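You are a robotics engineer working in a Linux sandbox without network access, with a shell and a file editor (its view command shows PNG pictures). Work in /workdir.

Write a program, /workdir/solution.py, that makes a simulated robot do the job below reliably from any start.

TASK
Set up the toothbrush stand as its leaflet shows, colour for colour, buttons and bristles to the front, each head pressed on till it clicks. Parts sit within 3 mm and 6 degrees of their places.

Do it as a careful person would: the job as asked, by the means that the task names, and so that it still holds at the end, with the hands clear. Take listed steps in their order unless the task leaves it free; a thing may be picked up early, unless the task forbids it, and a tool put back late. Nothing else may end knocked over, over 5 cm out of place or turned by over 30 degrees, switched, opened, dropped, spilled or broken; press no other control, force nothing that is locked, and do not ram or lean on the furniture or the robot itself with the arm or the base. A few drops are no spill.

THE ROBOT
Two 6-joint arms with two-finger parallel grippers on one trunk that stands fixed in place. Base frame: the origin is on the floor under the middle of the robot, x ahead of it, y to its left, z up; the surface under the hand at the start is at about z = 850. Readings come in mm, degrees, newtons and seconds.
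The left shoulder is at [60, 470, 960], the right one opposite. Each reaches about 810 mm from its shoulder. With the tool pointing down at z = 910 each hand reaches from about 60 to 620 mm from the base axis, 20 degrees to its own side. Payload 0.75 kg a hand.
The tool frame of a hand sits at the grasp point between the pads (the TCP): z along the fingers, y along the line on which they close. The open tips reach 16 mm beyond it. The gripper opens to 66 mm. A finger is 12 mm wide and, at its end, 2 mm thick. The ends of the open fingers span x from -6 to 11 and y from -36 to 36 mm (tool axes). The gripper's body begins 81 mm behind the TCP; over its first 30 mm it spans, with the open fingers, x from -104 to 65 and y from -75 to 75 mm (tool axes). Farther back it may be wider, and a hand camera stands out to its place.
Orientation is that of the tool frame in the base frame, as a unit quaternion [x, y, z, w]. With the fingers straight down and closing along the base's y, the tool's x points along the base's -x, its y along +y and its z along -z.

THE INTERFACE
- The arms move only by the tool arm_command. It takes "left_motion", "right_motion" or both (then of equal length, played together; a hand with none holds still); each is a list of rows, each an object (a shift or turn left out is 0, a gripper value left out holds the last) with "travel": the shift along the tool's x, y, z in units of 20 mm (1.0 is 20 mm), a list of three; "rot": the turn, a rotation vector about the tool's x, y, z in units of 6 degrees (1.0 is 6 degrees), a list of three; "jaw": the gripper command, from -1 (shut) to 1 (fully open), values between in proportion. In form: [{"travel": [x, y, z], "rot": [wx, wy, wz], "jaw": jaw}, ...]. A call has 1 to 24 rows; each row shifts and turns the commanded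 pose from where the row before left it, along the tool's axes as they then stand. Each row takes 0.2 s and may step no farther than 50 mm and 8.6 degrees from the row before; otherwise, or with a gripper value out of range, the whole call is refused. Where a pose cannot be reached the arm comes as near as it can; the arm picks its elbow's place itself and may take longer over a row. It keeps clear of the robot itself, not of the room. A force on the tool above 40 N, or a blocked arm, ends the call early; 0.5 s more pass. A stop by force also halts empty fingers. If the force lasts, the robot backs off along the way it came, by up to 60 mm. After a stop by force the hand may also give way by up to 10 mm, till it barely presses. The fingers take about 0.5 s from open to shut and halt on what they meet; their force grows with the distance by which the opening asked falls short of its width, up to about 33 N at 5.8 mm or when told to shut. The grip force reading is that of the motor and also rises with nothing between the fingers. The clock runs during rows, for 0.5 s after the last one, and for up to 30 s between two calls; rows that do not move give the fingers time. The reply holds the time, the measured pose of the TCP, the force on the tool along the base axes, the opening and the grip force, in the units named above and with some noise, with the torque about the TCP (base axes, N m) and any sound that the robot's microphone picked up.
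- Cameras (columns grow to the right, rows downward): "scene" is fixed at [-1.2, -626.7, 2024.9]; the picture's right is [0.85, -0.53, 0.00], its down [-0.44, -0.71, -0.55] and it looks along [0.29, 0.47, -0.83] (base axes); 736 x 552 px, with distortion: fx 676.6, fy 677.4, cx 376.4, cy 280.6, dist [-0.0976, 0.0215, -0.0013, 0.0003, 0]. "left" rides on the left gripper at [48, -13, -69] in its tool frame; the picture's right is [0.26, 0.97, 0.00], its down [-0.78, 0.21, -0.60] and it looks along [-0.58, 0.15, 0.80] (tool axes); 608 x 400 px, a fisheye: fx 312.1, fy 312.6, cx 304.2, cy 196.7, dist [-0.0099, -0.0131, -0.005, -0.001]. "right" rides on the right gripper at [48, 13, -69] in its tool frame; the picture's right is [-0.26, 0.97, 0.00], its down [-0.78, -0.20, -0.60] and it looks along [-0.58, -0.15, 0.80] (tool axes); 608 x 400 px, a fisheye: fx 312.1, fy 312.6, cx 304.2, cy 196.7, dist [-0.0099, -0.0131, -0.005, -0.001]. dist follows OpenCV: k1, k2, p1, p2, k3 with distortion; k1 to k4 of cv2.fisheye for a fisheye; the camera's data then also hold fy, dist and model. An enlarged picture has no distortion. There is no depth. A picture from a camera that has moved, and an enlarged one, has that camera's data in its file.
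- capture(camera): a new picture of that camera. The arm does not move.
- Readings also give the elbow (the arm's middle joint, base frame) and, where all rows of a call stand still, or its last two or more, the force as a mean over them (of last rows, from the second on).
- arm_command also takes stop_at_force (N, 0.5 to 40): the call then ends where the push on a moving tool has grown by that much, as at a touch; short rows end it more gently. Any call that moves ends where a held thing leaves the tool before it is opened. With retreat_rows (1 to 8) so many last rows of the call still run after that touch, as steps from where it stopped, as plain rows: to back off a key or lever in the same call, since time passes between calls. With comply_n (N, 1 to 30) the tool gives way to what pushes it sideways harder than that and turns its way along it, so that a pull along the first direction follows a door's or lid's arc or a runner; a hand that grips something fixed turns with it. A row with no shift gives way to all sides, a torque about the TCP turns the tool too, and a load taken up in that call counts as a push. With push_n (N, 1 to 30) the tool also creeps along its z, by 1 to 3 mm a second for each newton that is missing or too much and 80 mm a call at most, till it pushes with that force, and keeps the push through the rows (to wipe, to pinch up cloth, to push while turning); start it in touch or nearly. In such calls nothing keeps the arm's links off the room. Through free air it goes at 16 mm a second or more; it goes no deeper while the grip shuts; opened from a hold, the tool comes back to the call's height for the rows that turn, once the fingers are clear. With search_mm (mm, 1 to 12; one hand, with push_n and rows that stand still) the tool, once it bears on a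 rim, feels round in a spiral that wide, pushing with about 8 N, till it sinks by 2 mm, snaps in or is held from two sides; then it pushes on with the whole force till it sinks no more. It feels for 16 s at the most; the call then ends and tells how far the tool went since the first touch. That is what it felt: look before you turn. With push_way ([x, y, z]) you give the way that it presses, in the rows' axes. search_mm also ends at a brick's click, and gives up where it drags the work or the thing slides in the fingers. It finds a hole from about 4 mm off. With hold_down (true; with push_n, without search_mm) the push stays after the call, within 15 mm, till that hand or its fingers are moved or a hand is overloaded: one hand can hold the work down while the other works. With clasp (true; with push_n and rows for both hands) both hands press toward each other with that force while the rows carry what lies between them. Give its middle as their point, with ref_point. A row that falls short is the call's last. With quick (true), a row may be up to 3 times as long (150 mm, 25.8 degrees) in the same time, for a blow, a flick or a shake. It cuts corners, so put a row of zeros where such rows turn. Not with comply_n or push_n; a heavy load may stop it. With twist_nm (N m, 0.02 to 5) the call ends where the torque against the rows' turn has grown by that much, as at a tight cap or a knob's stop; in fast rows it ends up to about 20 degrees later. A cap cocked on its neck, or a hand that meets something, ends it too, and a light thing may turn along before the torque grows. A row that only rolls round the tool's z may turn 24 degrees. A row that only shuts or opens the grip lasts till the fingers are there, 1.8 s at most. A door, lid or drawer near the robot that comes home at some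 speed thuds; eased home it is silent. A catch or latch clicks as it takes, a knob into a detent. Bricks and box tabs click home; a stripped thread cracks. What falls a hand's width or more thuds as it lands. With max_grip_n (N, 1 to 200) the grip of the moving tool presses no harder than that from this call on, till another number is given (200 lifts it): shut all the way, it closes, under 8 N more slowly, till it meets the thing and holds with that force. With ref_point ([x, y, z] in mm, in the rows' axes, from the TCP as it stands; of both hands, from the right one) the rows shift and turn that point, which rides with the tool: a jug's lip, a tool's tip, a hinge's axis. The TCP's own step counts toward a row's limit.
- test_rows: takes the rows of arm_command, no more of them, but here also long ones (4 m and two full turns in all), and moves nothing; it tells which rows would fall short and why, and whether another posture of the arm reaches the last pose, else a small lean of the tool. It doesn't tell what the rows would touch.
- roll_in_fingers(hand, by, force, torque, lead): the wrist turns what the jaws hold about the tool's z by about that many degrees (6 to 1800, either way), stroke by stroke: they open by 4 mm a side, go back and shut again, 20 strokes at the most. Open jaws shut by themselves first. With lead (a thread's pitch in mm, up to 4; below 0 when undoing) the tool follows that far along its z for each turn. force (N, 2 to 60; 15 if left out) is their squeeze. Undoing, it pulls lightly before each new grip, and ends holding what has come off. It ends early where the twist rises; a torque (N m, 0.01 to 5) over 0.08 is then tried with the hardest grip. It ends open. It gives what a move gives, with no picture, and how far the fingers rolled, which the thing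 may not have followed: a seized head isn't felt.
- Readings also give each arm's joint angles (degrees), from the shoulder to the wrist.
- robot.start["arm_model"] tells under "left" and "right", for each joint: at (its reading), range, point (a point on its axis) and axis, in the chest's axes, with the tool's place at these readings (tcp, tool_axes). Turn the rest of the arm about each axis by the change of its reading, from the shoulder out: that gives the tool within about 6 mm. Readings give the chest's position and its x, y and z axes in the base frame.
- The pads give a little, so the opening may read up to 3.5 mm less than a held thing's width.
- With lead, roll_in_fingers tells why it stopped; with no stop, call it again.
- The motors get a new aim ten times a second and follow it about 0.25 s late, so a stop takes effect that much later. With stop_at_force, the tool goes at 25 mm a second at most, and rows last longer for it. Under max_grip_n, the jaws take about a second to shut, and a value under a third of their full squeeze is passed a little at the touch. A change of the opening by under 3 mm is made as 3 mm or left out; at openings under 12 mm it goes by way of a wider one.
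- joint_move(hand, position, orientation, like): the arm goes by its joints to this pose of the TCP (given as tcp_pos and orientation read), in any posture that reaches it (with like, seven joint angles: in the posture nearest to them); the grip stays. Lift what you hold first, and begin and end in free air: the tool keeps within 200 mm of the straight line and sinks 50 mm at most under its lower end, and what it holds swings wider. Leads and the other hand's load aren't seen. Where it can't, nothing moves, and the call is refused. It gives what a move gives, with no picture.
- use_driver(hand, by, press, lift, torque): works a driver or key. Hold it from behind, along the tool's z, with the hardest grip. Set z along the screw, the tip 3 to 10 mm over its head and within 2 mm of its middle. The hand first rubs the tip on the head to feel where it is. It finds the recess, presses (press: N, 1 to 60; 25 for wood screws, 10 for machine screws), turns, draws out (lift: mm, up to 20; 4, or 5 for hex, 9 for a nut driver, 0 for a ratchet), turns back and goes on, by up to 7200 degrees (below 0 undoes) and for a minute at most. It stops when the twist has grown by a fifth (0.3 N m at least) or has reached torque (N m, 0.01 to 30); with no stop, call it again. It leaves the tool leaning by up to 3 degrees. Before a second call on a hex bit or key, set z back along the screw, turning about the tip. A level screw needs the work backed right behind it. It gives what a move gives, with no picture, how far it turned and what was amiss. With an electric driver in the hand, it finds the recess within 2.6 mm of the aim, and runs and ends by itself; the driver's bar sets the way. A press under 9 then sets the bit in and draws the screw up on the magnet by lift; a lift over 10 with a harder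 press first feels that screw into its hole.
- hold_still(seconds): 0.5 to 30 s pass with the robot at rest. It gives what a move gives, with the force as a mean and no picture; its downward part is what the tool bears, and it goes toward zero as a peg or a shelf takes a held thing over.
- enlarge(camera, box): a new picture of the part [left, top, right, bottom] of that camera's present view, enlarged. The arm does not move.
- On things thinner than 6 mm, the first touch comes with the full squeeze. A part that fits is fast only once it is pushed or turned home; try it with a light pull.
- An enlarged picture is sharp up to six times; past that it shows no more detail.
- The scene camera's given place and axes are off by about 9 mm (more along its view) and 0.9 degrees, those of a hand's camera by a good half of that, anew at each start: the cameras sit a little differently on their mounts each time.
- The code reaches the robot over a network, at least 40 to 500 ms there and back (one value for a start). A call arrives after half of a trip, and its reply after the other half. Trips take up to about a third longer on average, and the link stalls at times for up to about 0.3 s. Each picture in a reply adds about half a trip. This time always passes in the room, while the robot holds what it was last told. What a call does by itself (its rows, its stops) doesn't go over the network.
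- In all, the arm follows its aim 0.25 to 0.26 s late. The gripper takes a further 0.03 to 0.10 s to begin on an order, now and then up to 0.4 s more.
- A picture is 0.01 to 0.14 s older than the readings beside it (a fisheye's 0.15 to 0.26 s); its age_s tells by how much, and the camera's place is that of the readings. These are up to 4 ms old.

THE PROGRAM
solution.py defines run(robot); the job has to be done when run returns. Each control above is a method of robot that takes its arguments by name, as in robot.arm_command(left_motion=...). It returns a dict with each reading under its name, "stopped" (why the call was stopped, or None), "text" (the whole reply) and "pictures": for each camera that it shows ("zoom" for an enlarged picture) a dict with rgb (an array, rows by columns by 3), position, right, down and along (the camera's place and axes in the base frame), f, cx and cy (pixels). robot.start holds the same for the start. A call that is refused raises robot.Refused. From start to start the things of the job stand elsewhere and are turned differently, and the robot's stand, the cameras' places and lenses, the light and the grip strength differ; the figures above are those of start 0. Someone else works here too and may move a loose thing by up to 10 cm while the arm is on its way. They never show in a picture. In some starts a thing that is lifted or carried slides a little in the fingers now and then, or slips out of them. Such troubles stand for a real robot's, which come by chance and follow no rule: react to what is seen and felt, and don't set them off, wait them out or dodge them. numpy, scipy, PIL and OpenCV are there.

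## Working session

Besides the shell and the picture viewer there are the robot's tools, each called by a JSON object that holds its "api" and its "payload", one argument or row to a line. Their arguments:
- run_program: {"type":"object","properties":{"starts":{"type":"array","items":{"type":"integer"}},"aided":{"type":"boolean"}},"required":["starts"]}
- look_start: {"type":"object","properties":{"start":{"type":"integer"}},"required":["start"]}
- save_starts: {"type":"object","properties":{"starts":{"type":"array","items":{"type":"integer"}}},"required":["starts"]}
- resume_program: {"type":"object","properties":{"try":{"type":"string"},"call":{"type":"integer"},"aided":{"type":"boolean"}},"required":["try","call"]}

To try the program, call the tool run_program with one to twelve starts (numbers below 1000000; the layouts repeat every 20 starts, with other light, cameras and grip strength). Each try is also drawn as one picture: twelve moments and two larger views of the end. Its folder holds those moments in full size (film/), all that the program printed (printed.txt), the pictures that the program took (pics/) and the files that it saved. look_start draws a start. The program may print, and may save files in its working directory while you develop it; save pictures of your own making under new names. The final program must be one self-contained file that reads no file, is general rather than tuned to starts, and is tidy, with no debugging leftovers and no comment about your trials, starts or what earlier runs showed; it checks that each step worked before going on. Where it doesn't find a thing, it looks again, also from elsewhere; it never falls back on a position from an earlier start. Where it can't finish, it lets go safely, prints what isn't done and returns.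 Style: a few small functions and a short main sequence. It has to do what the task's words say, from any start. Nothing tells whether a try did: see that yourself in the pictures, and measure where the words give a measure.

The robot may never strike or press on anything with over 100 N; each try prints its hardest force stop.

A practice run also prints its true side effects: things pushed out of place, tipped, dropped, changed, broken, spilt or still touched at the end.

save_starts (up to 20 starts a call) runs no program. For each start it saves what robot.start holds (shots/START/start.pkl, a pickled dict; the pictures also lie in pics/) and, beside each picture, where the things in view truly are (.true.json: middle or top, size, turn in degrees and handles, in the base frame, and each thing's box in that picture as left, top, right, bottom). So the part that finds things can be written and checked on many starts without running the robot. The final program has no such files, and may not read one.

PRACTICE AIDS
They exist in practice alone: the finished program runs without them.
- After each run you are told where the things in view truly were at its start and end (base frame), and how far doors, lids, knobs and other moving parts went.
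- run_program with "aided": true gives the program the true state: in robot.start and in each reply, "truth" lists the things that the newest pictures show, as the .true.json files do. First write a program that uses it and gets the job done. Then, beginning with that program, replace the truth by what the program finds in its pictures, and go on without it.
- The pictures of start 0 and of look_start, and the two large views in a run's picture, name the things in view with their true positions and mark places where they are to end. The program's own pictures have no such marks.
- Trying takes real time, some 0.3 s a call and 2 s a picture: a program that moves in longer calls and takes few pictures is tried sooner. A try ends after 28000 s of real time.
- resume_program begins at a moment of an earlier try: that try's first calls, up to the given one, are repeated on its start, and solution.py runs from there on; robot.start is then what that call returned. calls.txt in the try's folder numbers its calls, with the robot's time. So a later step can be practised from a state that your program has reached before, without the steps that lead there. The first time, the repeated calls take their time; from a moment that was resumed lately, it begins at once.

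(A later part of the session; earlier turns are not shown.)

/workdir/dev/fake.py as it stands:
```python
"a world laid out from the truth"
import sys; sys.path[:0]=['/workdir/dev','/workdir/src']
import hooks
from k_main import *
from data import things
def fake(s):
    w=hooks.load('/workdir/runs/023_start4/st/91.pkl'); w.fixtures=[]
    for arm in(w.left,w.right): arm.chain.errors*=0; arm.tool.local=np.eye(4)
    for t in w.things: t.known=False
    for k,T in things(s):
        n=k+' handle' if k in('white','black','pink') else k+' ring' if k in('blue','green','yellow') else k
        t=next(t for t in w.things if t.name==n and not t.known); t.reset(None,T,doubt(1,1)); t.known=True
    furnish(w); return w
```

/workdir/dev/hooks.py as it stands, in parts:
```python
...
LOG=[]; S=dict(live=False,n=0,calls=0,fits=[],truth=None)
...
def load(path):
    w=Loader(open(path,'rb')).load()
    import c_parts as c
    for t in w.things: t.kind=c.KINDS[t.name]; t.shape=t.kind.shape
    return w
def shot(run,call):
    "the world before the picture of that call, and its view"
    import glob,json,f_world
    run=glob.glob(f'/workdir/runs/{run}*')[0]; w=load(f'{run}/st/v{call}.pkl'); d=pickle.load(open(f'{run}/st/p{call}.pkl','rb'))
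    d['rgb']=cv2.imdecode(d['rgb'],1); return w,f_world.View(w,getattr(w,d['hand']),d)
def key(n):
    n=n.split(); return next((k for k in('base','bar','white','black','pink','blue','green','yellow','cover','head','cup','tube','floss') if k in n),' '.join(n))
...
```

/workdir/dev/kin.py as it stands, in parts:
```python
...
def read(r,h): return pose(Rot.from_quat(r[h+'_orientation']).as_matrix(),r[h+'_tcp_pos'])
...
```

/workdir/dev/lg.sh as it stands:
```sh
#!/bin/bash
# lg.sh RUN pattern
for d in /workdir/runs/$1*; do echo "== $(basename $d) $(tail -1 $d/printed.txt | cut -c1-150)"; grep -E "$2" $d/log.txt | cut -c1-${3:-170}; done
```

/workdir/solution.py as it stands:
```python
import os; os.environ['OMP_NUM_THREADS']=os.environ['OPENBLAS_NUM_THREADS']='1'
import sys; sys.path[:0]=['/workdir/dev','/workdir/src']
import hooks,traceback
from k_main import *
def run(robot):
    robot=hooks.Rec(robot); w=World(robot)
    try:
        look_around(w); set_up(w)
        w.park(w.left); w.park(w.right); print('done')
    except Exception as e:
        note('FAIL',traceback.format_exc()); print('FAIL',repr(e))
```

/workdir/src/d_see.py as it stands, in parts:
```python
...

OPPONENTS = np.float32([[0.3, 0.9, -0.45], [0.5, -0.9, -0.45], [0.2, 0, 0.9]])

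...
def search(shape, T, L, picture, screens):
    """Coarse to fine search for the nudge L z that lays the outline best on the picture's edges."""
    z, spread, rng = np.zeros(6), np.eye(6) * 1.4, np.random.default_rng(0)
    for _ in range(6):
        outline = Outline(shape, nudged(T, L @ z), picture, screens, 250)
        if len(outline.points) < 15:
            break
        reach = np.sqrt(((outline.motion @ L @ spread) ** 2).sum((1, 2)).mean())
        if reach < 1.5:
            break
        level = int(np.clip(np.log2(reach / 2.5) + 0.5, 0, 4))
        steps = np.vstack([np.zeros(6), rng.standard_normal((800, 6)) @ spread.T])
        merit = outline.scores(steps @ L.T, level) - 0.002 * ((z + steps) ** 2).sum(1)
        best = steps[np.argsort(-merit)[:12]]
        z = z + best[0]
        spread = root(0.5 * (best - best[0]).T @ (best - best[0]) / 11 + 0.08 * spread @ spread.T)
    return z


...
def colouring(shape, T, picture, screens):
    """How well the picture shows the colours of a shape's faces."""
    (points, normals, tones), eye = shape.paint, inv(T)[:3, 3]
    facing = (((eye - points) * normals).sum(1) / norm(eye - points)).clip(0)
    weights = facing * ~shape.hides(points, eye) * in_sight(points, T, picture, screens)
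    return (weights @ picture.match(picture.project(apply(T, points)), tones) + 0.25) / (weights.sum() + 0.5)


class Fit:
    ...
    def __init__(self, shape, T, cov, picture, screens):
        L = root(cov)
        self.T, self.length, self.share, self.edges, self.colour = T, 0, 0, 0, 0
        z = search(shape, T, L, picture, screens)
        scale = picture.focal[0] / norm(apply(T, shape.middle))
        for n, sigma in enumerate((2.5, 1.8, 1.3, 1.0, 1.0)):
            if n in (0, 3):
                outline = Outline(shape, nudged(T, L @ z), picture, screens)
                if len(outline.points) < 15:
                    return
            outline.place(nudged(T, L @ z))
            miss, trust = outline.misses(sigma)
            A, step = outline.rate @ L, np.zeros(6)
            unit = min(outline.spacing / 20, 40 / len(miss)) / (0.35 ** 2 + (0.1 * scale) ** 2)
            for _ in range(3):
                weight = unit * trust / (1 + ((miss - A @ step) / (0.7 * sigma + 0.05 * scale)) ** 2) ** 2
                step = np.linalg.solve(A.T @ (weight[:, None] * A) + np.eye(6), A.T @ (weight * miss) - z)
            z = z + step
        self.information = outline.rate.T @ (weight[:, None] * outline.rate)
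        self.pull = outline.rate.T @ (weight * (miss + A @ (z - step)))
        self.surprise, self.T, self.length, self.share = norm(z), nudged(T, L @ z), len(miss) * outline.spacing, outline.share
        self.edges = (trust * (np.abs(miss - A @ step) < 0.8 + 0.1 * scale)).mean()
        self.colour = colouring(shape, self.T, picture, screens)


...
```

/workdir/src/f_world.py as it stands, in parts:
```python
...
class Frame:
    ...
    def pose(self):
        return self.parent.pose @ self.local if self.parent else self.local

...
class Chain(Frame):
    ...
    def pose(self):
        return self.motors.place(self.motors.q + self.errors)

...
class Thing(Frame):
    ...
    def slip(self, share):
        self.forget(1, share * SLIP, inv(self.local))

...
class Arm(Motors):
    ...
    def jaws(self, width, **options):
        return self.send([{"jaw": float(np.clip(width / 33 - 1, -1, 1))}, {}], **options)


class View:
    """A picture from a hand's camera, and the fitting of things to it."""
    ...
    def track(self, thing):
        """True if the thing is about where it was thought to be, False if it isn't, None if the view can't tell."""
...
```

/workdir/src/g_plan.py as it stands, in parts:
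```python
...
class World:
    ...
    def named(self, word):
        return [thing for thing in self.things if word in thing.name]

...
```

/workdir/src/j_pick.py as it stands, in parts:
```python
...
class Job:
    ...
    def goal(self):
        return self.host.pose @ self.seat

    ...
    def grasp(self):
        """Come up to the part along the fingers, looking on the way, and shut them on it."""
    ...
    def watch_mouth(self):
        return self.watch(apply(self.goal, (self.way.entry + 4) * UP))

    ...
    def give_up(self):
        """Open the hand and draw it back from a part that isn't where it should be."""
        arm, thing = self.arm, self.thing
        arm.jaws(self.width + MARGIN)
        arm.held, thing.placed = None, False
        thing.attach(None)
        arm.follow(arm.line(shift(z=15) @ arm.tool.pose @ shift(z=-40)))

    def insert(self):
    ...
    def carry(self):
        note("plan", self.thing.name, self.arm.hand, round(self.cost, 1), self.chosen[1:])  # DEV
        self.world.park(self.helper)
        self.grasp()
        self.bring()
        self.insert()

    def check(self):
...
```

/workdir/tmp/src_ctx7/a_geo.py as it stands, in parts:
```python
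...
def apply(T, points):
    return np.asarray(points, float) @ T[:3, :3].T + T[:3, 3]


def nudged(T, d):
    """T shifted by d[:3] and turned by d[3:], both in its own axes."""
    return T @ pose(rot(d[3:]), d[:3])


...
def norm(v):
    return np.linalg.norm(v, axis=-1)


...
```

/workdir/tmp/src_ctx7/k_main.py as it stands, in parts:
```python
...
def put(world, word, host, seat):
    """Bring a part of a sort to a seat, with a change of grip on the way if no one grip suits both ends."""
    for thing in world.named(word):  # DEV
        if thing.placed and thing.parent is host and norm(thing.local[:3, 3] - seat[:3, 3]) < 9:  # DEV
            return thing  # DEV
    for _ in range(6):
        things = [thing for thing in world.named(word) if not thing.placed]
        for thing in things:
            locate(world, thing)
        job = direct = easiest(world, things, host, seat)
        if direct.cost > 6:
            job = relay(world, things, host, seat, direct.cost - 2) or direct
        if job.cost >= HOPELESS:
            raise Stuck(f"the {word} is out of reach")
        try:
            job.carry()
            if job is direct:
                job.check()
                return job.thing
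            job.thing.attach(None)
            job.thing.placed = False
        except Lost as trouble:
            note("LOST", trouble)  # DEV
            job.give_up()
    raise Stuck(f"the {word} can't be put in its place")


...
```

View /workdir/tmp/m.png

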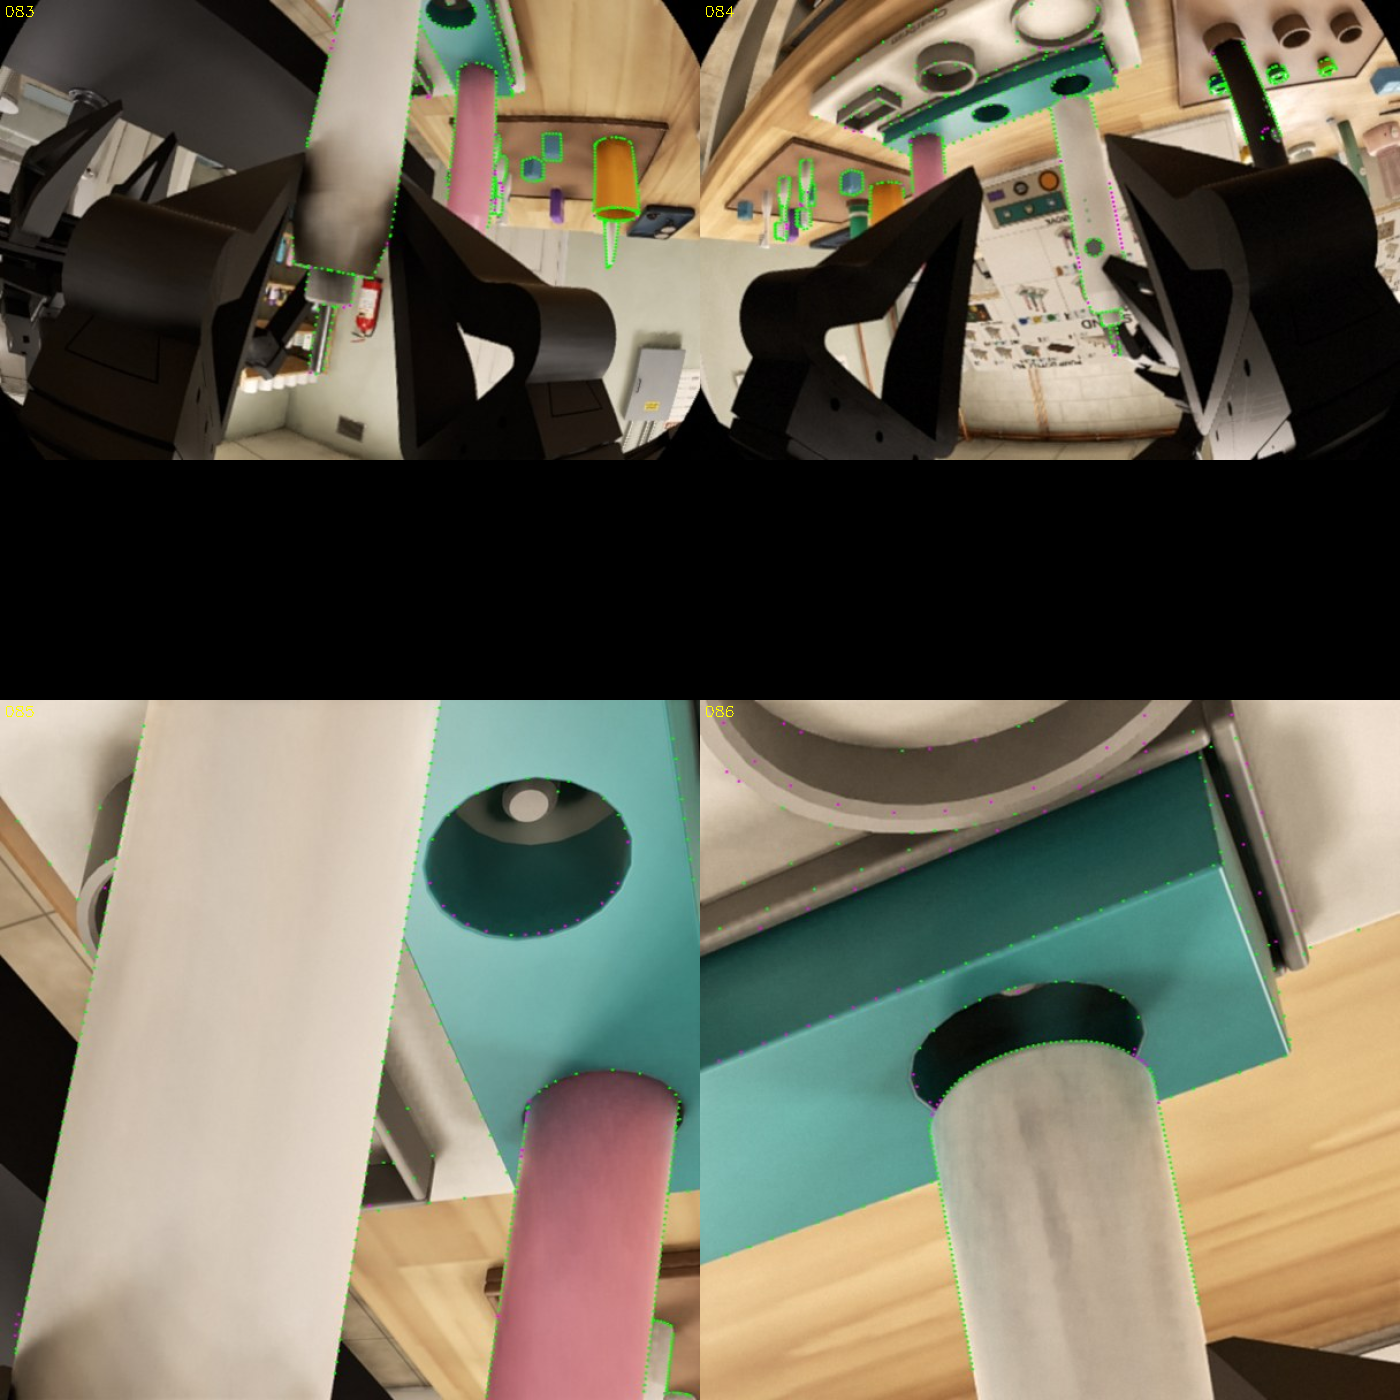

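```bash
cd /workdir; cat dev/bench.py; cat > tmp/r1.py <<'E'
"two-view accuracy of held parts against the truth"
import sys; sys.path[:0]=['/workdir/dev','/workdir/src']
import hooks,glob,pickle,os
from k_main import *
def recs(d):
    f=open(d+'/log.pkl','rb'); out=[]
    while True:
        try: out.append(pickle.load(f))
        except Exception: return out
def pairs(pat):
    for d in sorted(glob.glob('/workdir/runs/'+pat)):
        R=recs(d); run=os.path.basename(d)
        for i in range(len(R)-1):
            if R[i][0]==R[i+1][0]=='enlarge' and R[i][1]['camera']!=R[i+1][1]['camera'] and R[i-1][0]!='enlarge' and os.path.exists(f'{d}/st/v{i+1}.pkl'):
                tr=[t for r in (R[i][2],R[i+1][2]) for t in (r['truth']['things'] if isinstance(r['truth'],dict) else r['truth']) if 'centre' in t]
                yield run,i+1,tr
def one(run,call,tr,slip):
    w,v=hooks.shot(run,call); arm=v.arm; t=arm.held
    if t is None: return
    c=[x for x in tr if hooks.key(x['name'])==hooks.key(t.name)]; b=[x for x in tr if hooks.key(x['name'])=='base']
    if not c or not b: return
    x=min(c,key=lambda x:norm(np.array(x['centre'])-t.middle))
    if norm(np.array(x['centre'])-t.middle)>20: return
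    B=pose(rz(b[0]['yaw']*DEG),(*b[0]['centre'][:2],850)); true=apply(inv(B),x['centre'])
    t.slip(slip)
    d=pickle.load(open(f'/workdir/runs/{run}/st/p{call+1}.pkl','rb')); d['rgb']=cv2.imdecode(d['rgb'],1)
    for view in (v,View(w,getattr(w,d['hand']),d)):
        for o in sorted(w.things,key=lambda t:-t.shape.radius):
            if o.known and norm(o.middle-t.middle)<250: view.track(o)
    hooks.LOG.clear()
    return t.name.split()[-1],apply(inv(w.base.pose),t.middle)-true
if __name__=='__main__':
    part=int(sys.argv[2]); exec(sys.argv[3] if len(sys.argv)>3 else '')
    res=[]
    for k,(run,call,tr) in enumerate(pairs('042*')):
        if k%2!=part: continue
        r=one(run,call,tr,0.5)
        if r: res.append((run,call,*r))
    pickle.dump(res,open(f'/workdir/tmp/r1_{sys.argv[1]}_{part}.pkl','wb'))
E
cat > tmp/r2.py <<'E'
import sys,pickle,numpy as np
np.set_printoptions(precision=2,suppress=True)
for tag in sys.argv[1:]:
    res=sum((pickle.load(open(f'/workdir/tmp/r1_{tag}_{p}.pkl','rb')) for p in (0,1)),[])
    print(tag)
    for k in ('bar','handle','ring','head','cover','cup','tube','floss'):
        e=np.array([r[3] for r in res if r[2]==k])
        if len(e): print('  %-7s n%3d mean'%(k,len(e)),e.mean(0),'sd',e.std(0),'max',np.abs(e).max(0))
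E
export OMP_NUM_THREADS=1 OPENBLAS_NUM_THREADS=1; time (python tmp/r1.py a 0 & python tmp/r1.py a 1; wait); python tmp/r2.py a
```

```text
"recorded zoom views with the true yaw of the things in them"
from fake import *
import pickle,glob,os
def calls(run):
    L=[]; f=open(f'/workdir/runs/{run}/log.pkl','rb')
    try:
        while 1: L.append(pickle.load(f))
    except EOFError: return L
def views(runs,word,zoom=True):
    for run in runs:
        L=calls(run); shots=sorted(int(os.path.basename(f)[1:-4]) for f in glob.glob(f'/workdir/runs/{run}/st/p*.pkl')); first=shots[0]-next(i for i,l in enumerate(L) if l[0] in('capture','enlarge'))
        for c in shots:
            name,kw,d=L[c-first]
            if zoom and name!='enlarge' or not os.path.exists(f'/workdir/runs/{run}/st/v{c}.pkl'): continue
            tr=d.get('truth') or []; tr=tr['things'] if isinstance(tr,dict) else tr
            tr=[x for x in tr if 'centre' in x and word in x['name']]
            if not tr: continue
            hooks.LOG.clear(); w,v=hooks.shot(run,c)
            for t in w.things:
                if not t.known or word not in t.name: continue
                x=min(tr,key=lambda x:norm(t.middle-x['centre']))
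                if norm(t.middle-x['centre'])<14 and Outline(t.shape,inv(v.pose)@t.pose,v.picture,v.screens(t)).share>.3: yield run,c,w,v,t,x
a
  bar     n 14 mean [ 0.1   0.17 -0.44] sd [0.42 0.41 0.26] max [0.83 0.71 0.83]
  handle  n 59 mean [-0.62 -0.88  1.08] sd [1.05 0.94 3.31] max [ 4.9  2.7 11.8]
  ring    n 36 mean [-0.32  0.09  0.1 ] sd [0.5  0.52 0.48] max [1.28 1.04 0.98]
  head    n 54 mean [-0.46  0.24  0.27] sd [0.65 0.61 0.52] max [1.65 1.37 1.51]
  cover   n 54 mean [-1.02  0.15  0.39] sd [0.41 0.55 0.41] max [1.82 1.3  1.32]
  cup     n 14 mean [0.05 0.69 0.33] sd [0.57 0.39 0.64] max [1.04 1.18 1.89]
  tube    n 23 mean [0.26 0.8  0.67] sd [1.36 1.09 0.62] max [2.25 2.8  2.35]
  floss   n 13 mean [-0.39  0.19 -0.08] sd [0.55 0.9  0.5 ] max [1.31 1.83 1.03]
real	1m27.043s
user	2m6.302s
sys	0m4.986s
```

```bash
cd /workdir; cp -r src tmp/src_042; python - <<'E'
import re
s=open('src/d_see.py').read()
old=s[s.index("            A, step = outline.rate @ L, np.zeros(6)"):s.index("        self.colour = colouring(shape, self.T")]
new='''            swell = SWELL[0] * scale + SWELL[1]
            A, step = np.c_[outline.rate @ L, swell * outline.rim], np.zeros(7)
            unit = min(outline.spacing / 20, 40 / len(miss)) / (0.35 ** 2 + (0.1 * scale) ** 2)
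            for _ in range(3):
                weight = unit * trust / (1 + ((miss - A @ step) / (0.7 * sigma + 0.05 * scale)) ** 2) ** 2
                step = np.linalg.solve(A.T @ (weight[:, None] * A) + np.eye(7), A.T @ (weight * miss) - np.r_[z, 0])
            before, z = z, z + step[:6]
        rate = np.c_[outline.rate, A[:, 6]]
        sums = rate.T @ (weight[:, None] * np.c_[rate, miss + A[:, :6] @ before])
        sums = sums[:6] - np.outer(sums[:6, 6], sums[6]) / (sums[6, 6] + 1)
        self.information, self.pull = sums[:, :6], sums[:, 7]
        self.surprise, self.T, self.length, self.share = norm(z), nudged(T, L @ z), len(miss) * outline.spacing, outline.share
        self.edges = (trust * (np.abs(miss - A @ step) < 0.8 + 0.1 * scale)).mean()
'''
s=s.replace(old,new).replace('OPPONENTS = np.float32','SWELL = [0.12, 0.1]\nOPPONENTS = np.float32',1)
open('src/d_see.py','w').write(s)
E
cat >> tmp/r2.py <<'E'
    h=[r for r in res if r[2]=='handle']; h.sort(key=lambda r:(r[0],r[1]))
    if len(sys.argv)==2: [print('   ',r[0][-7:],r[1],r[3]) for r in h if np.abs(r[3]).max()>1.8]
E
export OMP_NUM_THREADS=1 OPENBLAS_NUM_THREADS=1; time (python tmp/r1.py b 0 & python tmp/r1.py b 1; wait); python tmp/r2.py b
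```

```text
b
  bar     n 14 mean [ 0.14  0.13 -0.31] sd [0.45 0.41 0.27] max [0.97 0.65 0.71]
  handle  n 59 mean [-0.44 -0.57  1.03] sd [0.86 0.8  3.34] max [ 4.12  2.57 16.78]
  ring    n 36 mean [-0.43  0.03  0.3 ] sd [0.4  0.52 0.41] max [1.21 1.07 0.99]
  head    n 54 mean [-0.53  0.22  0.31] sd [0.62 0.62 0.49] max [1.63 1.44 1.42]
  cover   n 54 mean [-1.04  0.16  0.39] sd [0.41 0.52 0.41] max [1.82 1.22 1.17]
  cup     n 14 mean [-0.07  0.57  0.37] sd [0.53 0.4  0.6 ] max [0.88 1.14 1.89]
  tube    n 23 mean [0.19 0.85 0.76] sd [1.3  1.13 0.64] max [2.34 2.79 2.33]
  floss   n 13 mean [-0.26  0.42 -0.45] sd [0.7  1.21 0.76] max [1.4  4.14 2.61]
    start21 247 [ 0.   -0.77 16.78]
    start21 284 [ 0.9  -2.45 -0.23]
    start21 312 [-4.02 -2.06  9.18]
    start23 184 [-0.15 -1.86 -0.09]
    start23 187 [-0.83 -2.11 -0.02]
    start23 240 [ 0.13 -0.76  5.65]
    start23 295 [ 0.19 -0.87  5.12]
    start23 420 [-4.12  1.36  7.61]
    start28 282 [ 0.14 -1.36 10.29]
    start33 159 [-0.84 -0.22 10.77]
    start33 179 [-0.84 -0.14 -2.01]
    start38 325 [-0.91  2.57  0.52]
real	1m20.576s
user	2m9.889s
sys	0m4.273s
```

```bash
cd /workdir; sed -i 's/return t.name.split()\[-1\],apply(inv(w.base.pose),t.middle)-true/return t.name.split()[-1]+"^"*bool(t.name.endswith("handle") and true[2]>124.5),apply(inv(w.base.pose),t.middle)-true/' tmp/r1.py; sed -i "s/'handle','ring'/'handle^','ring'/; s/if len(sys.argv)==2/if 0/" tmp/r2.py
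export OMP_NUM_THREADS=1 OPENBLAS_NUM_THREADS=1; for c in "a 0.001,0.001" "b 0.12,0.1" "c 0.3,0.3"; do set -- $c; (python tmp/r1.py $1 0 "SWELL[:]=$2" & python tmp/r1.py $1 1 "SWELL[:]=$2"; wait); done; python tmp/r2.py a b c
```

```text
a
  bar     n 14 mean [ 0.1   0.17 -0.44] sd [0.42 0.41 0.26] max [0.83 0.71 0.83]
  handle^ n 28 mean [-0.53 -1.26  0.39] sd [0.62 0.94 0.75] max [1.98 3.37 1.79]
  ring    n 36 mean [-0.32  0.09  0.1 ] sd [0.5  0.52 0.48] max [1.28 1.04 0.98]
  head    n 54 mean [-0.45  0.23  0.27] sd [0.63 0.62 0.52] max [1.65 1.38 1.5 ]
  cover   n 54 mean [-1.02  0.13  0.4 ] sd [0.4  0.54 0.41] max [1.81 1.29 1.31]
  cup     n 14 mean [0.05 0.69 0.33] sd [0.57 0.39 0.65] max [1.05 1.18 1.89]
  tube    n 23 mean [0.27 0.79 0.75] sd [1.32 1.19 0.71] max [2.26 3.03 2.27]
  floss   n 13 mean [-0.22  0.79 -0.56] sd [0.77 1.63 0.93] max [1.72 5.9  3.57]
b
  bar     n 14 mean [ 0.14  0.13 -0.31] sd [0.45 0.41 0.27] max [0.97 0.65 0.71]
  handle^ n 28 mean [-0.35 -0.66  0.16] sd [0.57 0.57 0.43] max [1.33 2.45 1.34]
  ring    n 36 mean [-0.43  0.03  0.3 ] sd [0.4  0.52 0.41] max [1.21 1.07 0.99]
  head    n 54 mean [-0.53  0.22  0.31] sd [0.62 0.62 0.49] max [1.63 1.44 1.42]
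  cover   n 54 mean [-1.04  0.16  0.39] sd [0.41 0.52 0.41] max [1.82 1.22 1.17]
  cup     n 14 mean [-0.07  0.57  0.37] sd [0.53 0.4  0.6 ] max [0.88 1.14 1.89]
  tube    n 23 mean [0.19 0.85 0.76] sd [1.3  1.13 0.64] max [2.34 2.79 2.33]
  floss   n 13 mean [-0.26  0.42 -0.45] sd [0.7  1.21 0.76] max [1.4  4.14 2.61]
c
  bar     n 14 mean [ 0.1   0.12 -0.29] sd [0.48 0.42 0.26] max [0.99 0.73 0.69]
  handle^ n 28 mean [-0.3  -0.58  0.12] sd [0.65 0.5  0.46] max [2.12 1.57 1.22]
  ring    n 36 mean [-0.41  0.03  0.32] sd [0.4  0.54 0.42] max [1.19 1.1  1.  ]
  head    n 54 mean [-0.54  0.23  0.32] sd [0.6  0.62 0.48] max [1.56 1.45 1.35]
  cover   n 54 mean [-1.06  0.14  0.38] sd [0.41 0.52 0.42] max [1.8  1.22 1.19]
  cup     n 14 mean [-0.08  0.54  0.38] sd [0.55 0.39 0.6 ] max [0.89 1.15 1.88]
  tube    n 23 mean [0.14 0.87 0.76] sd [1.31 1.1  0.68] max [2.35 3.   2.33]
  floss   n 13 mean [-1.13  0.27 -0.56] sd [2.41 1.06 1.63] max [9.34 3.11 6.06]
```

```bash
cd /workdir; cat > dev/ed.py <<'E'
def sub(path,old,new,n=1):
    path='/workdir/'+path; s=open(path).read(); assert s.count(old)>=1,(path,old); open(path,'w').write(s.replace(old,new) if n==0 else s.replace(old,new,n))
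def between(path,a,b,new):
    path='/workdir/'+path; s=open(path).read(); i=s.index(a); j=s.index(b,i) if b else len(s); open(path,'w').write(s[:i]+new+s[j:])
import glob
A,B,C,D,E,F,G,H,I,J,K=[f[9:] for f in sorted(glob.glob('/workdir/src/[a-z]_*.py'))][:11]
E
python - <<'X'
import sys; sys.path[:0]=['/workdir/dev']
from ed import *
sub(J,"if self.off()[2] + self.goal[2, 3] > TABLE + 100:","if self.goal[2, 3] > TABLE + 100:")
sub(J,"""            self.grasp()
            self.watch_mouth()
""","""            self.grasp()
            self.post_helper(*VANTAGES[0])
            self.watch_mouth()
""")
sub(J,"""            if isinstance(trouble, Lost):
                self.give_up()
            elif self.arm.held:
                self.put_back()
            return False
""","""            if self.arm.held and not isinstance(trouble, Lost):
                self.put_back()
            elif isinstance(trouble, Lost) or self.thing.placed and self.unclicked:
                self.give_up()
            return self.thing.placed
""")
sub(K,"""    for _ in range(6):
        things = [thing for thing in world.named(word) if not thing.placed]
""","""    things = [thing for thing in world.named(word) if not thing.placed]
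    for _ in range(6):
""")
sub(K,"""            return job.thing
    raise""","""            return job.thing
        things = [job.thing]
    raise""")
sub(K,"""            job.grasp()
            job.insert(is_in=True)
""","""            try:
                job.grasp()
                job.insert(is_in=True)
            except Stuck:
                job.arm.jaws(job.width + MARGIN)
""")
X
cp dev/stub.py solution.py; python -c "
import sys; sys.path[:0]=['/workdir/dev','/workdir/src']
import hooks,k_main; print('ok')"
```

```text
ok
```

{"api": "run_program", "payload": {
  "starts": [40,46,49,50,51,52,54,55],
  "aided": true
}}

```text
start 40: the program ran to its end; ended at 2219 s after 1182 calls; force stops 0; side effects: none; picture: runs/043_start40/film.png
truly, at the start (base frame, mm): toothbrush stand base middle [383.0, 60.0, 869.0], turned 175.0 degrees; brush holder bar middle [320.0, 288.0, 864.0], turned -94.0 degrees; white toothbrush handle middle [393.0, 273.0, 937.0], turned -69.0 degrees; blue ring middle [464.0, 200.0, 865.0], turned -94.0 degrees; bristle cover middle [368.0, -314.0, 867.0], turned 140.0 degrees; black toothbrush handle middle [388.0, 205.0, 937.0], turned -124.0 degrees; yellow ring middle [474.0, 335.0, 865.0], turned -94.0 degrees; bristle cover middle [307.0, -368.0, 867.0], turned 18.0 degrees; pink toothbrush handle middle [398.0, 341.0, 937.0], turned -84.0 degrees; green ring middle [469.0, 267.0, 865.0], turned -94.0 degrees; bristle cover middle [359.0, -384.0, 867.0], turned 116.0 degrees; rinse cup middle [387.0, -232.0, 895.0], turned 12.0 degrees; mint toothpaste tube middle [460.0, -281.0, 917.0], turned -84.0 degrees; purple floss box middle [493.0, -336.0, 879.0], turned 89.0 degrees; sonic brush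 head middle [296.0, -203.0, 893.0], turned -104.0 degrees; sonic brush head middle [302.0, -264.0, 893.0], turned -69.0 degrees
truly, at the end (base frame, mm): toothbrush stand base middle [310.0, -8.0, 869.0], turned -90.0 degrees; brush holder bar middle [339.0, -8.0, 881.0], turned -90.0 degrees; white toothbrush handle middle [339.0, 57.0, 954.0], turned -89.0 degrees; blue ring middle [339.0, 57.0, 1012.0], turned 176.0 degrees; bristle cover middle [335.0, -73.0, 1083.0], turned -176.0 degrees; black toothbrush handle middle [338.0, -8.0, 954.0], turned -91.0 degrees; yellow ring middle [338.0, -7.0, 1012.0], turned -45.0 degrees; bristle cover middle [335.0, -7.0, 1083.0], turned 1.0 degrees; pink toothbrush handle middle [338.0, -72.0, 954.0], turned -90.0 degrees; green ring middle [338.0, -72.0, 1012.0], turned -88.0 degrees; bristle cover middle [335.0, 57.0, 1083.0], turned 89.0 degrees; rinse cup middle [281.0, 71.0, 912.0], turned 12.0 degrees; mint toothpaste tube middle [280.0, -8.0, 934.0], turned -84.0 degrees; purple floss box middle [280.0, -83.0, 896.0], turned 91.0 degrees; sonic brush head middle [337.0, 57.0, 1055.0], turned -92.0 degrees; sonic brush head middle [337.0, -8.0, 1055.0], turned -87.0 degrees
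The stand is set up.

start 46: the program ran to its end; ended at 2331 s after 1195 calls; force stops 0; side effects: none; picture: runs/043_start46/film.png
truly, at the start (base frame, mm): toothbrush stand base middle [446.0, 58.0, 869.0], turned -180.0 degrees; brush holder bar middle [369.0, 292.0, 864.0], turned -88.0 degrees; white toothbrush handle middle [443.0, 285.0, 937.0], turned -63.0 degrees; blue ring middle [522.0, 220.0, 865.0], turned -88.0 degrees; bristle cover middle [537.0, -354.0, 867.0], turned -105.0 degrees; black toothbrush handle middle [446.0, 217.0, 937.0], turned -118.0 degrees; yellow ring middle [516.0, 356.0, 865.0], turned -88.0 degrees; bristle cover middle [412.0, -226.0, 867.0], turned 27.0 degrees; pink toothbrush handle middle [440.0, 353.0, 937.0], turned -78.0 degrees; green ring middle [519.0, 288.0, 865.0], turned -88.0 degrees; bristle cover middle [439.0, -397.0, 867.0], turned -17.0 degrees; rinse cup middle [502.0, -217.0, 895.0], turned -85.0 degrees; mint toothpaste tube middle [510.0, -302.0, 917.0], turned -85.0 degrees; purple floss box middle [483.0, -363.0, 879.0], turned -49.0 degrees; sonic brush head middle [346.0, -224.0, 893.0], turned -105.0 degrees; sonic brush head middle [352.0, -284.0, 893.0], turned -70.0 degrees
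truly, at the end (base frame, mm): toothbrush stand base middle [363.0, -20.0, 869.0], turned -86.0 degrees; brush holder bar middle [391.0, -18.0, 881.0], turned -86.0 degrees; white toothbrush handle middle [386.0, 47.0, 954.0], turned -81.0 degrees; blue ring middle [386.0, 47.0, 1012.0], turned 179.0 degrees; bristle cover middle [393.0, -82.0, 1083.0], turned -176.0 degrees; black toothbrush handle middle [392.0, -18.0, 954.0], turned -88.0 degrees; yellow ring middle [391.0, -18.0, 1012.0], turned -24.0 degrees; bristle cover middle [388.0, -17.0, 1083.0], turned 93.0 degrees; pink toothbrush handle middle [396.0, -83.0, 954.0], turned -86.0 degrees; green ring middle [396.0, -83.0, 1012.0], turned -87.0 degrees; bristle cover middle [383.0, 49.0, 1083.0], turned 7.0 degrees; rinse cup middle [328.0, 56.0, 912.0], turned -71.0 degrees; mint toothpaste tube middle [333.0, -24.0, 934.0], turned -84.0 degrees; purple floss box middle [338.0, -97.0, 896.0], turned 95.0 degrees; sonic brush head middle [384.0, 47.0, 1055.0], turned -82.0 degrees; sonic brush head middle [394.0, -83.0, 1055.0], turned -85.0 degrees
Not in place: head

start 49: the program ran to its end; ended at 3930 s after 1900 calls; force stops 0; side effects: none; picture: runs/043_start49/film.png
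truly, at the start (base frame, mm): toothbrush stand base middle [451.0, 47.0, 869.0], turned 171.0 degrees; brush holder bar middle [357.0, 309.0, 864.0], turned -88.0 degrees; white toothbrush handle middle [431.0, 302.0, 937.0], turned -63.0 degrees; blue ring middle [510.0, 237.0, 865.0], turned -88.0 degrees; bristle cover middle [538.0, -353.0, 867.0], turned -95.0 degrees; black toothbrush handle middle [434.0, 234.0, 937.0], turned -118.0 degrees; yellow ring middle [504.0, 373.0, 865.0], turned -88.0 degrees; bristle cover middle [425.0, -368.0, 867.0], turned -154.0 degrees; pink toothbrush handle middle [428.0, 370.0, 937.0], turned -78.0 degrees; green ring middle [507.0, 305.0, 865.0], turned -88.0 degrees; bristle cover middle [482.0, -284.0, 867.0], turned 2.0 degrees; rinse cup middle [522.0, -180.0, 895.0], turned -90.0 degrees; mint toothpaste tube middle [522.0, -265.0, 917.0], turned -90.0 degrees; purple floss box middle [376.0, -359.0, 879.0], turned 172.0 degrees; sonic brush head middle [366.0, -171.0, 893.0], turned -110.0 degrees; sonic brush head middle [366.0, -232.0, 893.0], turned -75.0 degrees
truly, at the end (base frame, mm): toothbrush stand base middle [352.0, 26.0, 869.0], turned -92.0 degrees; brush holder bar middle [380.0, 25.0, 881.0], turned -92.0 degrees; white toothbrush handle middle [382.0, 90.0, 954.0], turned -94.0 degrees; blue ring middle [382.0, 90.0, 1012.0], turned 169.0 degrees; bristle cover middle [379.0, 91.0, 1083.0], turned -94.0 degrees; black toothbrush handle middle [380.0, 25.0, 954.0], turned -108.0 degrees; yellow ring middle [380.0, 25.0, 1012.0], turned -67.0 degrees; bristle cover middle [445.0, -372.0, 869.0], turned -138.0 degrees; pink toothbrush handle middle [378.0, -40.0, 954.0], turned -91.0 degrees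; green ring middle [378.0, -40.0, 1012.0], turned -68.0 degrees; bristle cover middle [482.0, -284.0, 867.0], turned 2.0 degrees; rinse cup middle [522.0, -180.0, 895.0], turned -90.0 degrees; mint toothpaste tube middle [522.0, -265.0, 917.0], turned -90.0 degrees; purple floss box middle [376.0, -359.0, 879.0], turned 172.0 degrees; sonic brush head middle [380.0, 90.0, 1055.0], turned -93.0 degrees; sonic brush head middle [378.0, 26.0, 1055.0], turned -108.0 degrees
Once more: the cover doesn't go in.
Once more: the cover doesn't go in.
Once more: the cover doesn't go in.
Once more: the cover doesn't go in.
Once more: the cover doesn't go in.
Once more: the cover doesn't go in.
Stopped: the cover can't be put in its place.
Not in place: cup, tube, floss, cover, cover

start 50: the program ran to its end; ended at 2526 s after 1323 calls; force stops 0; side effects: none; picture: runs/043_start50/film.png
truly, at the start (base frame, mm): toothbrush stand base middle [523.0, 18.0, 869.0], turned 92.0 degrees; brush holder bar middle [381.0, 32.0, 859.0], turned 72.0 degrees; white toothbrush handle middle [442.0, 270.0, 937.0], turned -65.0 degrees; blue ring middle [518.0, 202.0, 865.0], turned -90.0 degrees; bristle cover middle [462.0, -247.0, 867.0], turned 178.0 degrees; black toothbrush handle middle [442.0, 202.0, 937.0], turned -120.0 degrees; yellow ring middle [518.0, 338.0, 865.0], turned -90.0 degrees; bristle cover middle [408.0, -292.0, 867.0], turned 164.0 degrees; pink toothbrush handle middle [442.0, 338.0, 937.0], turned -80.0 degrees; green ring middle [518.0, 270.0, 865.0], turned -90.0 degrees; bristle cover middle [354.0, -413.0, 867.0], turned 71.0 degrees; rinse cup middle [523.0, -244.0, 895.0], turned -99.0 degrees; mint toothpaste tube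 middle [472.0, -332.0, 917.0], turned -14.0 degrees; purple floss box middle [416.0, -331.0, 879.0], turned 167.0 degrees; sonic brush head middle [371.0, -211.0, 893.0], turned -119.0 degrees; sonic brush head middle [361.0, -271.0, 893.0], turned -84.0 degrees
truly, at the end (base frame, mm): toothbrush stand base middle [370.0, -16.0, 869.0], turned -83.0 degrees; brush holder bar middle [398.0, -13.0, 881.0], turned 97.0 degrees; white toothbrush handle middle [390.0, 52.0, 954.0], turned -79.0 degrees; blue ring middle [390.0, 52.0, 1012.0], turned -171.0 degrees; bristle cover middle [394.0, -13.0, 1083.0], turned -171.0 degrees; black toothbrush handle middle [397.0, -13.0, 954.0], turned -85.0 degrees; yellow ring middle [398.0, -13.0, 1012.0], turned -44.0 degrees; bristle cover middle [403.0, -78.0, 1083.0], turned -77.0 degrees; pink toothbrush handle middle [406.0, -77.0, 954.0], turned -81.0 degrees; green ring middle [406.0, -77.0, 1012.0], turned -74.0 degrees; bristle cover middle [387.0, 52.0, 1083.0], turned 95.0 degrees; rinse cup middle [331.0, 58.0, 912.0], turned -70.0 degrees; mint toothpaste tube middle [339.0, -20.0, 934.0], turned -83.0 degrees; purple floss box middle [349.0, -95.0, 896.0], turned -83.0 degrees; sonic brush head middle [388.0, 52.0, 1055.0], turned -83.0 degrees; sonic brush head middle [396.0, -13.0, 1055.0], turned -81.0 degrees
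Not in place: head, head

start 51: the program ran to its end; ended at 2137 s after 1230 calls; force stops 0; side effects: none; picture: runs/043_start51/film.png
truly, at the start (base frame, mm): toothbrush stand base middle [466.0, 63.0, 869.0], turned -93.0 degrees; brush holder bar middle [320.0, 119.0, 859.0], turned 101.0 degrees; white toothbrush handle middle [394.0, 376.0, 937.0], turned -65.0 degrees; blue ring middle [470.0, 308.0, 865.0], turned -90.0 degrees; bristle cover middle [406.0, -300.0, 867.0], turned 135.0 degrees; black toothbrush handle middle [394.0, 308.0, 937.0], turned -120.0 degrees; bristle cover middle [522.0, -308.0, 867.0], turned 139.0 degrees; pink toothbrush handle middle [394.0, 444.0, 937.0], turned -80.0 degrees; green ring middle [470.0, 376.0, 865.0], turned -90.0 degrees; bristle cover middle [501.0, -190.0, 867.0], turned -116.0 degrees; rinse cup middle [432.0, -128.0, 895.0], turned -19.0 degrees; mint toothpaste tube middle [332.0, -330.0, 917.0], turned -174.0 degrees; purple floss box middle [454.0, -219.0, 879.0], turned 75.0 degrees; sonic brush head middle [323.0, -137.0, 893.0], turned -106.0 degrees; sonic brush head middle [327.0, -198.0, 893.0], turned -71.0 degrees; sonic brush head middle [331.0, -258.0, 893.0], turned -46.0 degrees
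truly, at the end (base frame, mm): toothbrush stand base middle [318.0, 59.0, 869.0], turned -93.0 degrees; brush holder bar middle [347.0, 58.0, 881.0], turned -93.0 degrees; white toothbrush handle middle [351.0, 122.0, 954.0], turned -96.0 degrees; blue ring middle [351.0, 122.0, 1012.0], turned 163.0 degrees; bristle cover middle [348.0, 122.0, 1083.0], turned 87.0 degrees; black toothbrush handle middle [347.0, 58.0, 954.0], turned -94.0 degrees; yellow ring middle [346.0, 58.0, 1012.0], turned 71.0 degrees; bristle cover middle [343.0, 58.0, 1083.0], turned 87.0 degrees; pink toothbrush handle middle [343.0, -7.0, 954.0], turned -91.0 degrees; green ring middle [342.0, -7.0, 1012.0], turned -73.0 degrees; bristle cover middle [340.0, -8.0, 1083.0], turned 87.0 degrees; rinse cup middle [294.0, 139.0, 912.0], turned -2.0 degrees; mint toothpaste tube middle [288.0, 61.0, 934.0], turned -93.0 degrees; purple floss box middle [284.0, -15.0, 896.0], turned 87.0 degrees; sonic brush head middle [349.0, 122.0, 1055.0], turned -91.0 degrees; sonic brush head middle [345.0, 58.0, 1055.0], turned -93.0 degrees
truly, parts that move: saturday lid of the weekly pill box turns from 0 (shut) to 120 (open) degrees: -0 at the start, -0 to -0 on the way, -0 at the end
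Once more: the cover has moved.
Not in place: head, head

start 52: the program ran to its end; ended at 2251 s after 1335 calls; force stops 0; side effects: none; picture: runs/043_start52/film.png
truly, at the start (base frame, mm): toothbrush stand base middle [390.0, 86.0, 869.0], turned 10.0 degrees; brush holder bar middle [314.0, 315.0, 864.0], turned 92.0 degrees; white toothbrush handle middle [394.0, 330.0, 937.0], turned -62.0 degrees; blue ring middle [474.0, 266.0, 865.0], turned -87.0 degrees; bristle cover middle [409.0, -179.0, 867.0], turned 21.0 degrees; black toothbrush handle middle [398.0, 262.0, 937.0], turned -117.0 degrees; yellow ring middle [466.0, 402.0, 865.0], turned -87.0 degrees; bristle cover middle [356.0, -152.0, 867.0], turned -97.0 degrees; pink toothbrush handle middle [391.0, 398.0, 937.0], turned -77.0 degrees; green ring middle [470.0, 334.0, 865.0], turned -87.0 degrees; bristle cover middle [345.0, -373.0, 867.0], turned 28.0 degrees; rinse cup middle [472.0, -180.0, 895.0], turned -90.0 degrees; mint toothpaste tube middle [506.0, -254.0, 917.0], turned 130.0 degrees; sonic brush head middle [316.0, -171.0, 893.0], turned -110.0 degrees; sonic brush head middle [316.0, -232.0, 893.0], turned -75.0 degrees; sonic brush head middle [317.0, -293.0, 893.0], turned -50.0 degrees
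truly, at the end (base frame, mm): toothbrush stand base middle [310.0, 25.0, 869.0], turned -80.0 degrees; brush holder bar middle [338.0, 30.0, 881.0], turned 100.0 degrees; white toothbrush handle middle [327.0, 94.0, 954.0], turned -76.0 degrees; blue ring middle [327.0, 94.0, 1012.0], turned -174.0 degrees; bristle cover middle [346.0, -35.0, 1083.0], turned 101.0 degrees; black toothbrush handle middle [338.0, 30.0, 954.0], turned -82.0 degrees; yellow ring middle [337.0, 30.0, 1012.0], turned -66.0 degrees; bristle cover middle [324.0, 92.0, 1083.0], turned 13.0 degrees; pink toothbrush handle middle [350.0, -34.0, 954.0], turned -81.0 degrees; green ring middle [350.0, -34.0, 1012.0], turned -76.0 degrees; bristle cover middle [335.0, 30.0, 1083.0], turned -172.0 degrees; rinse cup middle [268.0, 97.0, 912.0], turned -84.0 degrees; mint toothpaste tube middle [281.0, 20.0, 934.0], turned 105.0 degrees; purple floss box middle [293.0, -53.0, 896.0], turned 100.0 degrees; sonic brush head middle [325.0, 94.0, 1055.0], turned -77.0 degrees; sonic brush head middle [336.0, 30.0, 1055.0], turned -81.0 degrees
Once more: the floss has moved.
The stand is set up.

start 54: the program ran to its end; ended at 3581 s after 1876 calls; force stops 0; side effects: none; picture: runs/043_start54/film.png
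truly, at the start (base frame, mm): toothbrush stand base middle [437.0, -2.0, 869.0], turned 12.0 degrees; brush holder bar middle [361.0, 347.0, 864.0], turned -91.0 degrees; white toothbrush handle middle [435.0, 335.0, 937.0], turned -66.0 degrees; blue ring middle [509.0, 266.0, 865.0], turned -91.0 degrees; bristle cover middle [440.0, -159.0, 867.0], turned 19.0 degrees; black toothbrush handle middle [433.0, 267.0, 937.0], turned -121.0 degrees; yellow ring middle [512.0, 402.0, 865.0], turned -91.0 degrees; bristle cover middle [422.0, -222.0, 867.0], turned 84.0 degrees; pink toothbrush handle middle [436.0, 403.0, 937.0], turned -81.0 degrees; green ring middle [511.0, 334.0, 865.0], turned -91.0 degrees; bristle cover middle [528.0, -239.0, 867.0], turned -3.0 degrees; rinse cup middle [522.0, -187.0, 895.0], turned -93.0 degrees; mint toothpaste tube middle [439.0, -369.0, 917.0], turned 71.0 degrees; purple floss box middle [510.0, -330.0, 879.0], turned -50.0 degrees; sonic brush head middle [367.0, -171.0, 893.0], turned -113.0 degrees; sonic brush head middle [364.0, -232.0, 893.0], turned -78.0 degrees
truly, at the end (base frame, mm): toothbrush stand base middle [354.0, 30.0, 869.0], turned -84.0 degrees; brush holder bar middle [381.0, 33.0, 881.0], turned -84.0 degrees; white toothbrush handle middle [375.0, 97.0, 954.0], turned -82.0 degrees; blue ring middle [374.0, 97.0, 1012.0], turned -175.0 degrees; bristle cover middle [372.0, 97.0, 1083.0], turned -173.0 degrees; black toothbrush handle middle [381.0, 33.0, 954.0], turned -83.0 degrees; yellow ring middle [381.0, 34.0, 1012.0], turned -36.0 degrees; bristle cover middle [350.0, -260.0, 867.0], turned 91.0 degrees; pink toothbrush handle middle [389.0, -32.0, 954.0], turned -88.0 degrees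; green ring middle [388.0, -32.0, 1012.0], turned -131.0 degrees; bristle cover middle [527.0, -239.0, 867.0], turned -3.0 degrees; rinse cup middle [522.0, -187.0, 895.0], turned -92.0 degrees; mint toothpaste tube middle [439.0, -370.0, 917.0], turned 71.0 degrees; purple floss box middle [511.0, -331.0, 879.0], turned -49.0 degrees; sonic brush head middle [379.0, 33.0, 1055.0], turned -84.0 degrees; sonic brush head middle [387.0, -32.0, 1055.0], turned -76.0 degrees
Once more: the green ring isn't in its place.
Once more: the cover doesn't go in.
Once more: the cover doesn't go in.
Once more: the cover doesn't go in.
Once more: the cover doesn't go in.
Once more: the cover doesn't go in.
Stopped: the cover can't be put in its place.
Not in place: cup, tube, floss, cover, cover

start 55: the program ran to its end; ended at 2269 s after 1031 calls; force stops 0; side effects: none; picture: runs/043_start55/film.png
truly, at the start (base frame, mm): toothbrush stand base middle [422.0, -93.0, 869.0], turned -59.0 degrees; brush holder bar middle [316.0, 196.0, 864.0], turned -93.0 degrees; white toothbrush handle middle [389.0, 183.0, 937.0], turned -68.0 degrees; blue ring middle [462.0, 111.0, 865.0], turned -93.0 degrees; bristle cover middle [403.0, -308.0, 867.0], turned 41.0 degrees; black toothbrush handle middle [386.0, 115.0, 937.0], turned -123.0 degrees; yellow ring middle [469.0, 247.0, 865.0], turned -93.0 degrees; bristle cover middle [357.0, -341.0, 867.0], turned 150.0 degrees; pink toothbrush handle middle [393.0, 251.0, 937.0], turned -83.0 degrees; green ring middle [465.0, 179.0, 865.0], turned -93.0 degrees; bristle cover middle [407.0, -376.0, 867.0], turned 85.0 degrees; rinse cup middle [472.0, -330.0, 895.0], turned -90.0 degrees; mint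 toothpaste tube middle [397.0, -510.0, 917.0], turned 140.0 degrees; purple floss box middle [488.0, -515.0, 879.0], turned 87.0 degrees; sonic brush head middle [316.0, -321.0, 893.0], turned -110.0 degrees; sonic brush head middle [316.0, -382.0, 893.0], turned -75.0 degrees
truly, at the end (base frame, mm): toothbrush stand base middle [310.0, -89.0, 869.0], turned -89.0 degrees; brush holder bar middle [339.0, -89.0, 881.0], turned -90.0 degrees; white toothbrush handle middle [338.0, -24.0, 954.0], turned -87.0 degrees; blue ring middle [338.0, -24.0, 1012.0], turned -180.0 degrees; bristle cover middle [335.0, -87.0, 1083.0], turned 179.0 degrees; black toothbrush handle middle [338.0, -89.0, 954.0], turned -91.0 degrees; yellow ring middle [338.0, -88.0, 1012.0], turned -60.0 degrees; bristle cover middle [335.0, -23.0, 1083.0], turned 173.0 degrees; pink toothbrush handle middle [339.0, -154.0, 954.0], turned -90.0 degrees; green ring middle [339.0, -153.0, 1012.0], turned -65.0 degrees; bristle cover middle [336.0, -153.0, 1083.0], turned -179.0 degrees; rinse cup middle [280.0, -11.0, 912.0], turned -70.0 degrees; mint toothpaste tube middle [280.0, -90.0, 934.0], turned 89.0 degrees; purple floss box middle [280.0, -164.0, 896.0], turned 91.0 degrees; sonic brush head middle [336.0, -24.0, 1055.0], turned -93.0 degrees; sonic brush head middle [337.0, -154.0, 1055.0], turned -91.0 degrees
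Not in place: head
```

```bash
cd /workdir; ls runs/043_start40 | head -20; grep -l "truly" runs/043_start40/*.* | head; dev/lg.sh 043 "yaws|LOST|AGAIN" 60 | awk '/AGAIN/{a++; printf "%s", $1; next} {print}' | cut -c1-260
```

```text
calls.txt
film
film.png
log.pkl
log.txt
ov
pics
printed.txt
solution.py
st
== 043_start40 The stand is set up.
[775] yaws white handle [2.3 2.6]
[783] yaws black handle [-0.4  2.6]
[791] yaws pink handle [-0.8  2.6]
[1148]== 043_start46 Not in place: head
[387][720][766] yaws white handle [ -1.6 -10. ]
[793] yaws black handle [-2.1 -2.5]
[801] yaws pink handle [-2.  -0.5]
[841][859][921][939]== 043_start49 Not in place: cup, tube, floss, cover, cover
[745] yaws white handle [2.4 6.9]
[774] yaws black handle [ 2.1 37.6]
[803] yaws pink handle [-0.3  2.5]
[915][933][950][966][984][1000][1017][1018] LOST the cover doesn't go in
[1085][1098][1115][1129][1146][1163][1181][1182] LOST the cover doesn't go in
[1256][1272][1287][1304][1322][1341][1357][1358] LOST the cover doesn't go in
[1423][1436][1450][1463][1480][1497][1514][1515] LOST the cover doesn't go in
[1584][1601][1618][1633][1649][1664][1681][1682] LOST the cover doesn't go in
[1751][1767][1780][1796][1813][1831][1847][1848] LOST the cover doesn't go in
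[1867]== 043_start50 Not in place: head, head
[942] yaws white handle [ 2.9 -6.7]
[950] yaws black handle [-3.6 -0.9]
[975] yaws pink handle [-1.1  0.5]
== 043_start51 Not in place: head, head
[701] yaws white handle [2.1 7.1]
[731] yaws black handle [-0.3  2.2]
[739] yaws pink handle [-0.1  2.1]
[777][791][806][879] LOST the cover has moved
[918]== 043_start52 The stand is set up.
[738] yaws white handle [-0.6 -9.8]
[770] yaws black handle [0.8 2.2]
[779] yaws pink handle [-2.6 -2.4]
[820][835][858][1019][1036][1235] LOST the floss has moved
[1272][1287][1302]== 043_start54 Not in place: cup, tube, floss, cover, cover
[418][437][453][531] LOST the green ring isn't in its place
[859] yaws white handle [1.4 1.9]
[867] yaws black handle [  -3.1 -164.3]
[875] yaws pink handle [-4.3  2.5]
[1003][1018][1036][1065][1092][1103][1114][1115] LOST the cover doesn't go in
[1182][1199][1214][1231][1249][1267][1284][1285] LOST the cover doesn't go in
[1350][1366][1381][1398][1416][1435][1452][1453] LOST the cover doesn't go in
[1480][1537][1552][1569][1586][1602][1617][1636][1637] LOST the cover doesn't go in
[1698][1715][1732][1749][1766][1785][1802][1803] LOST the cover doesn't go in
== 043_start55 Not in place: head
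[624] yaws white handle [2.4 0.7]
[632] yaws black handle [-1.1 -4. ]
[660] yaws pink handle [0.9 3.7]
[982][997]
```

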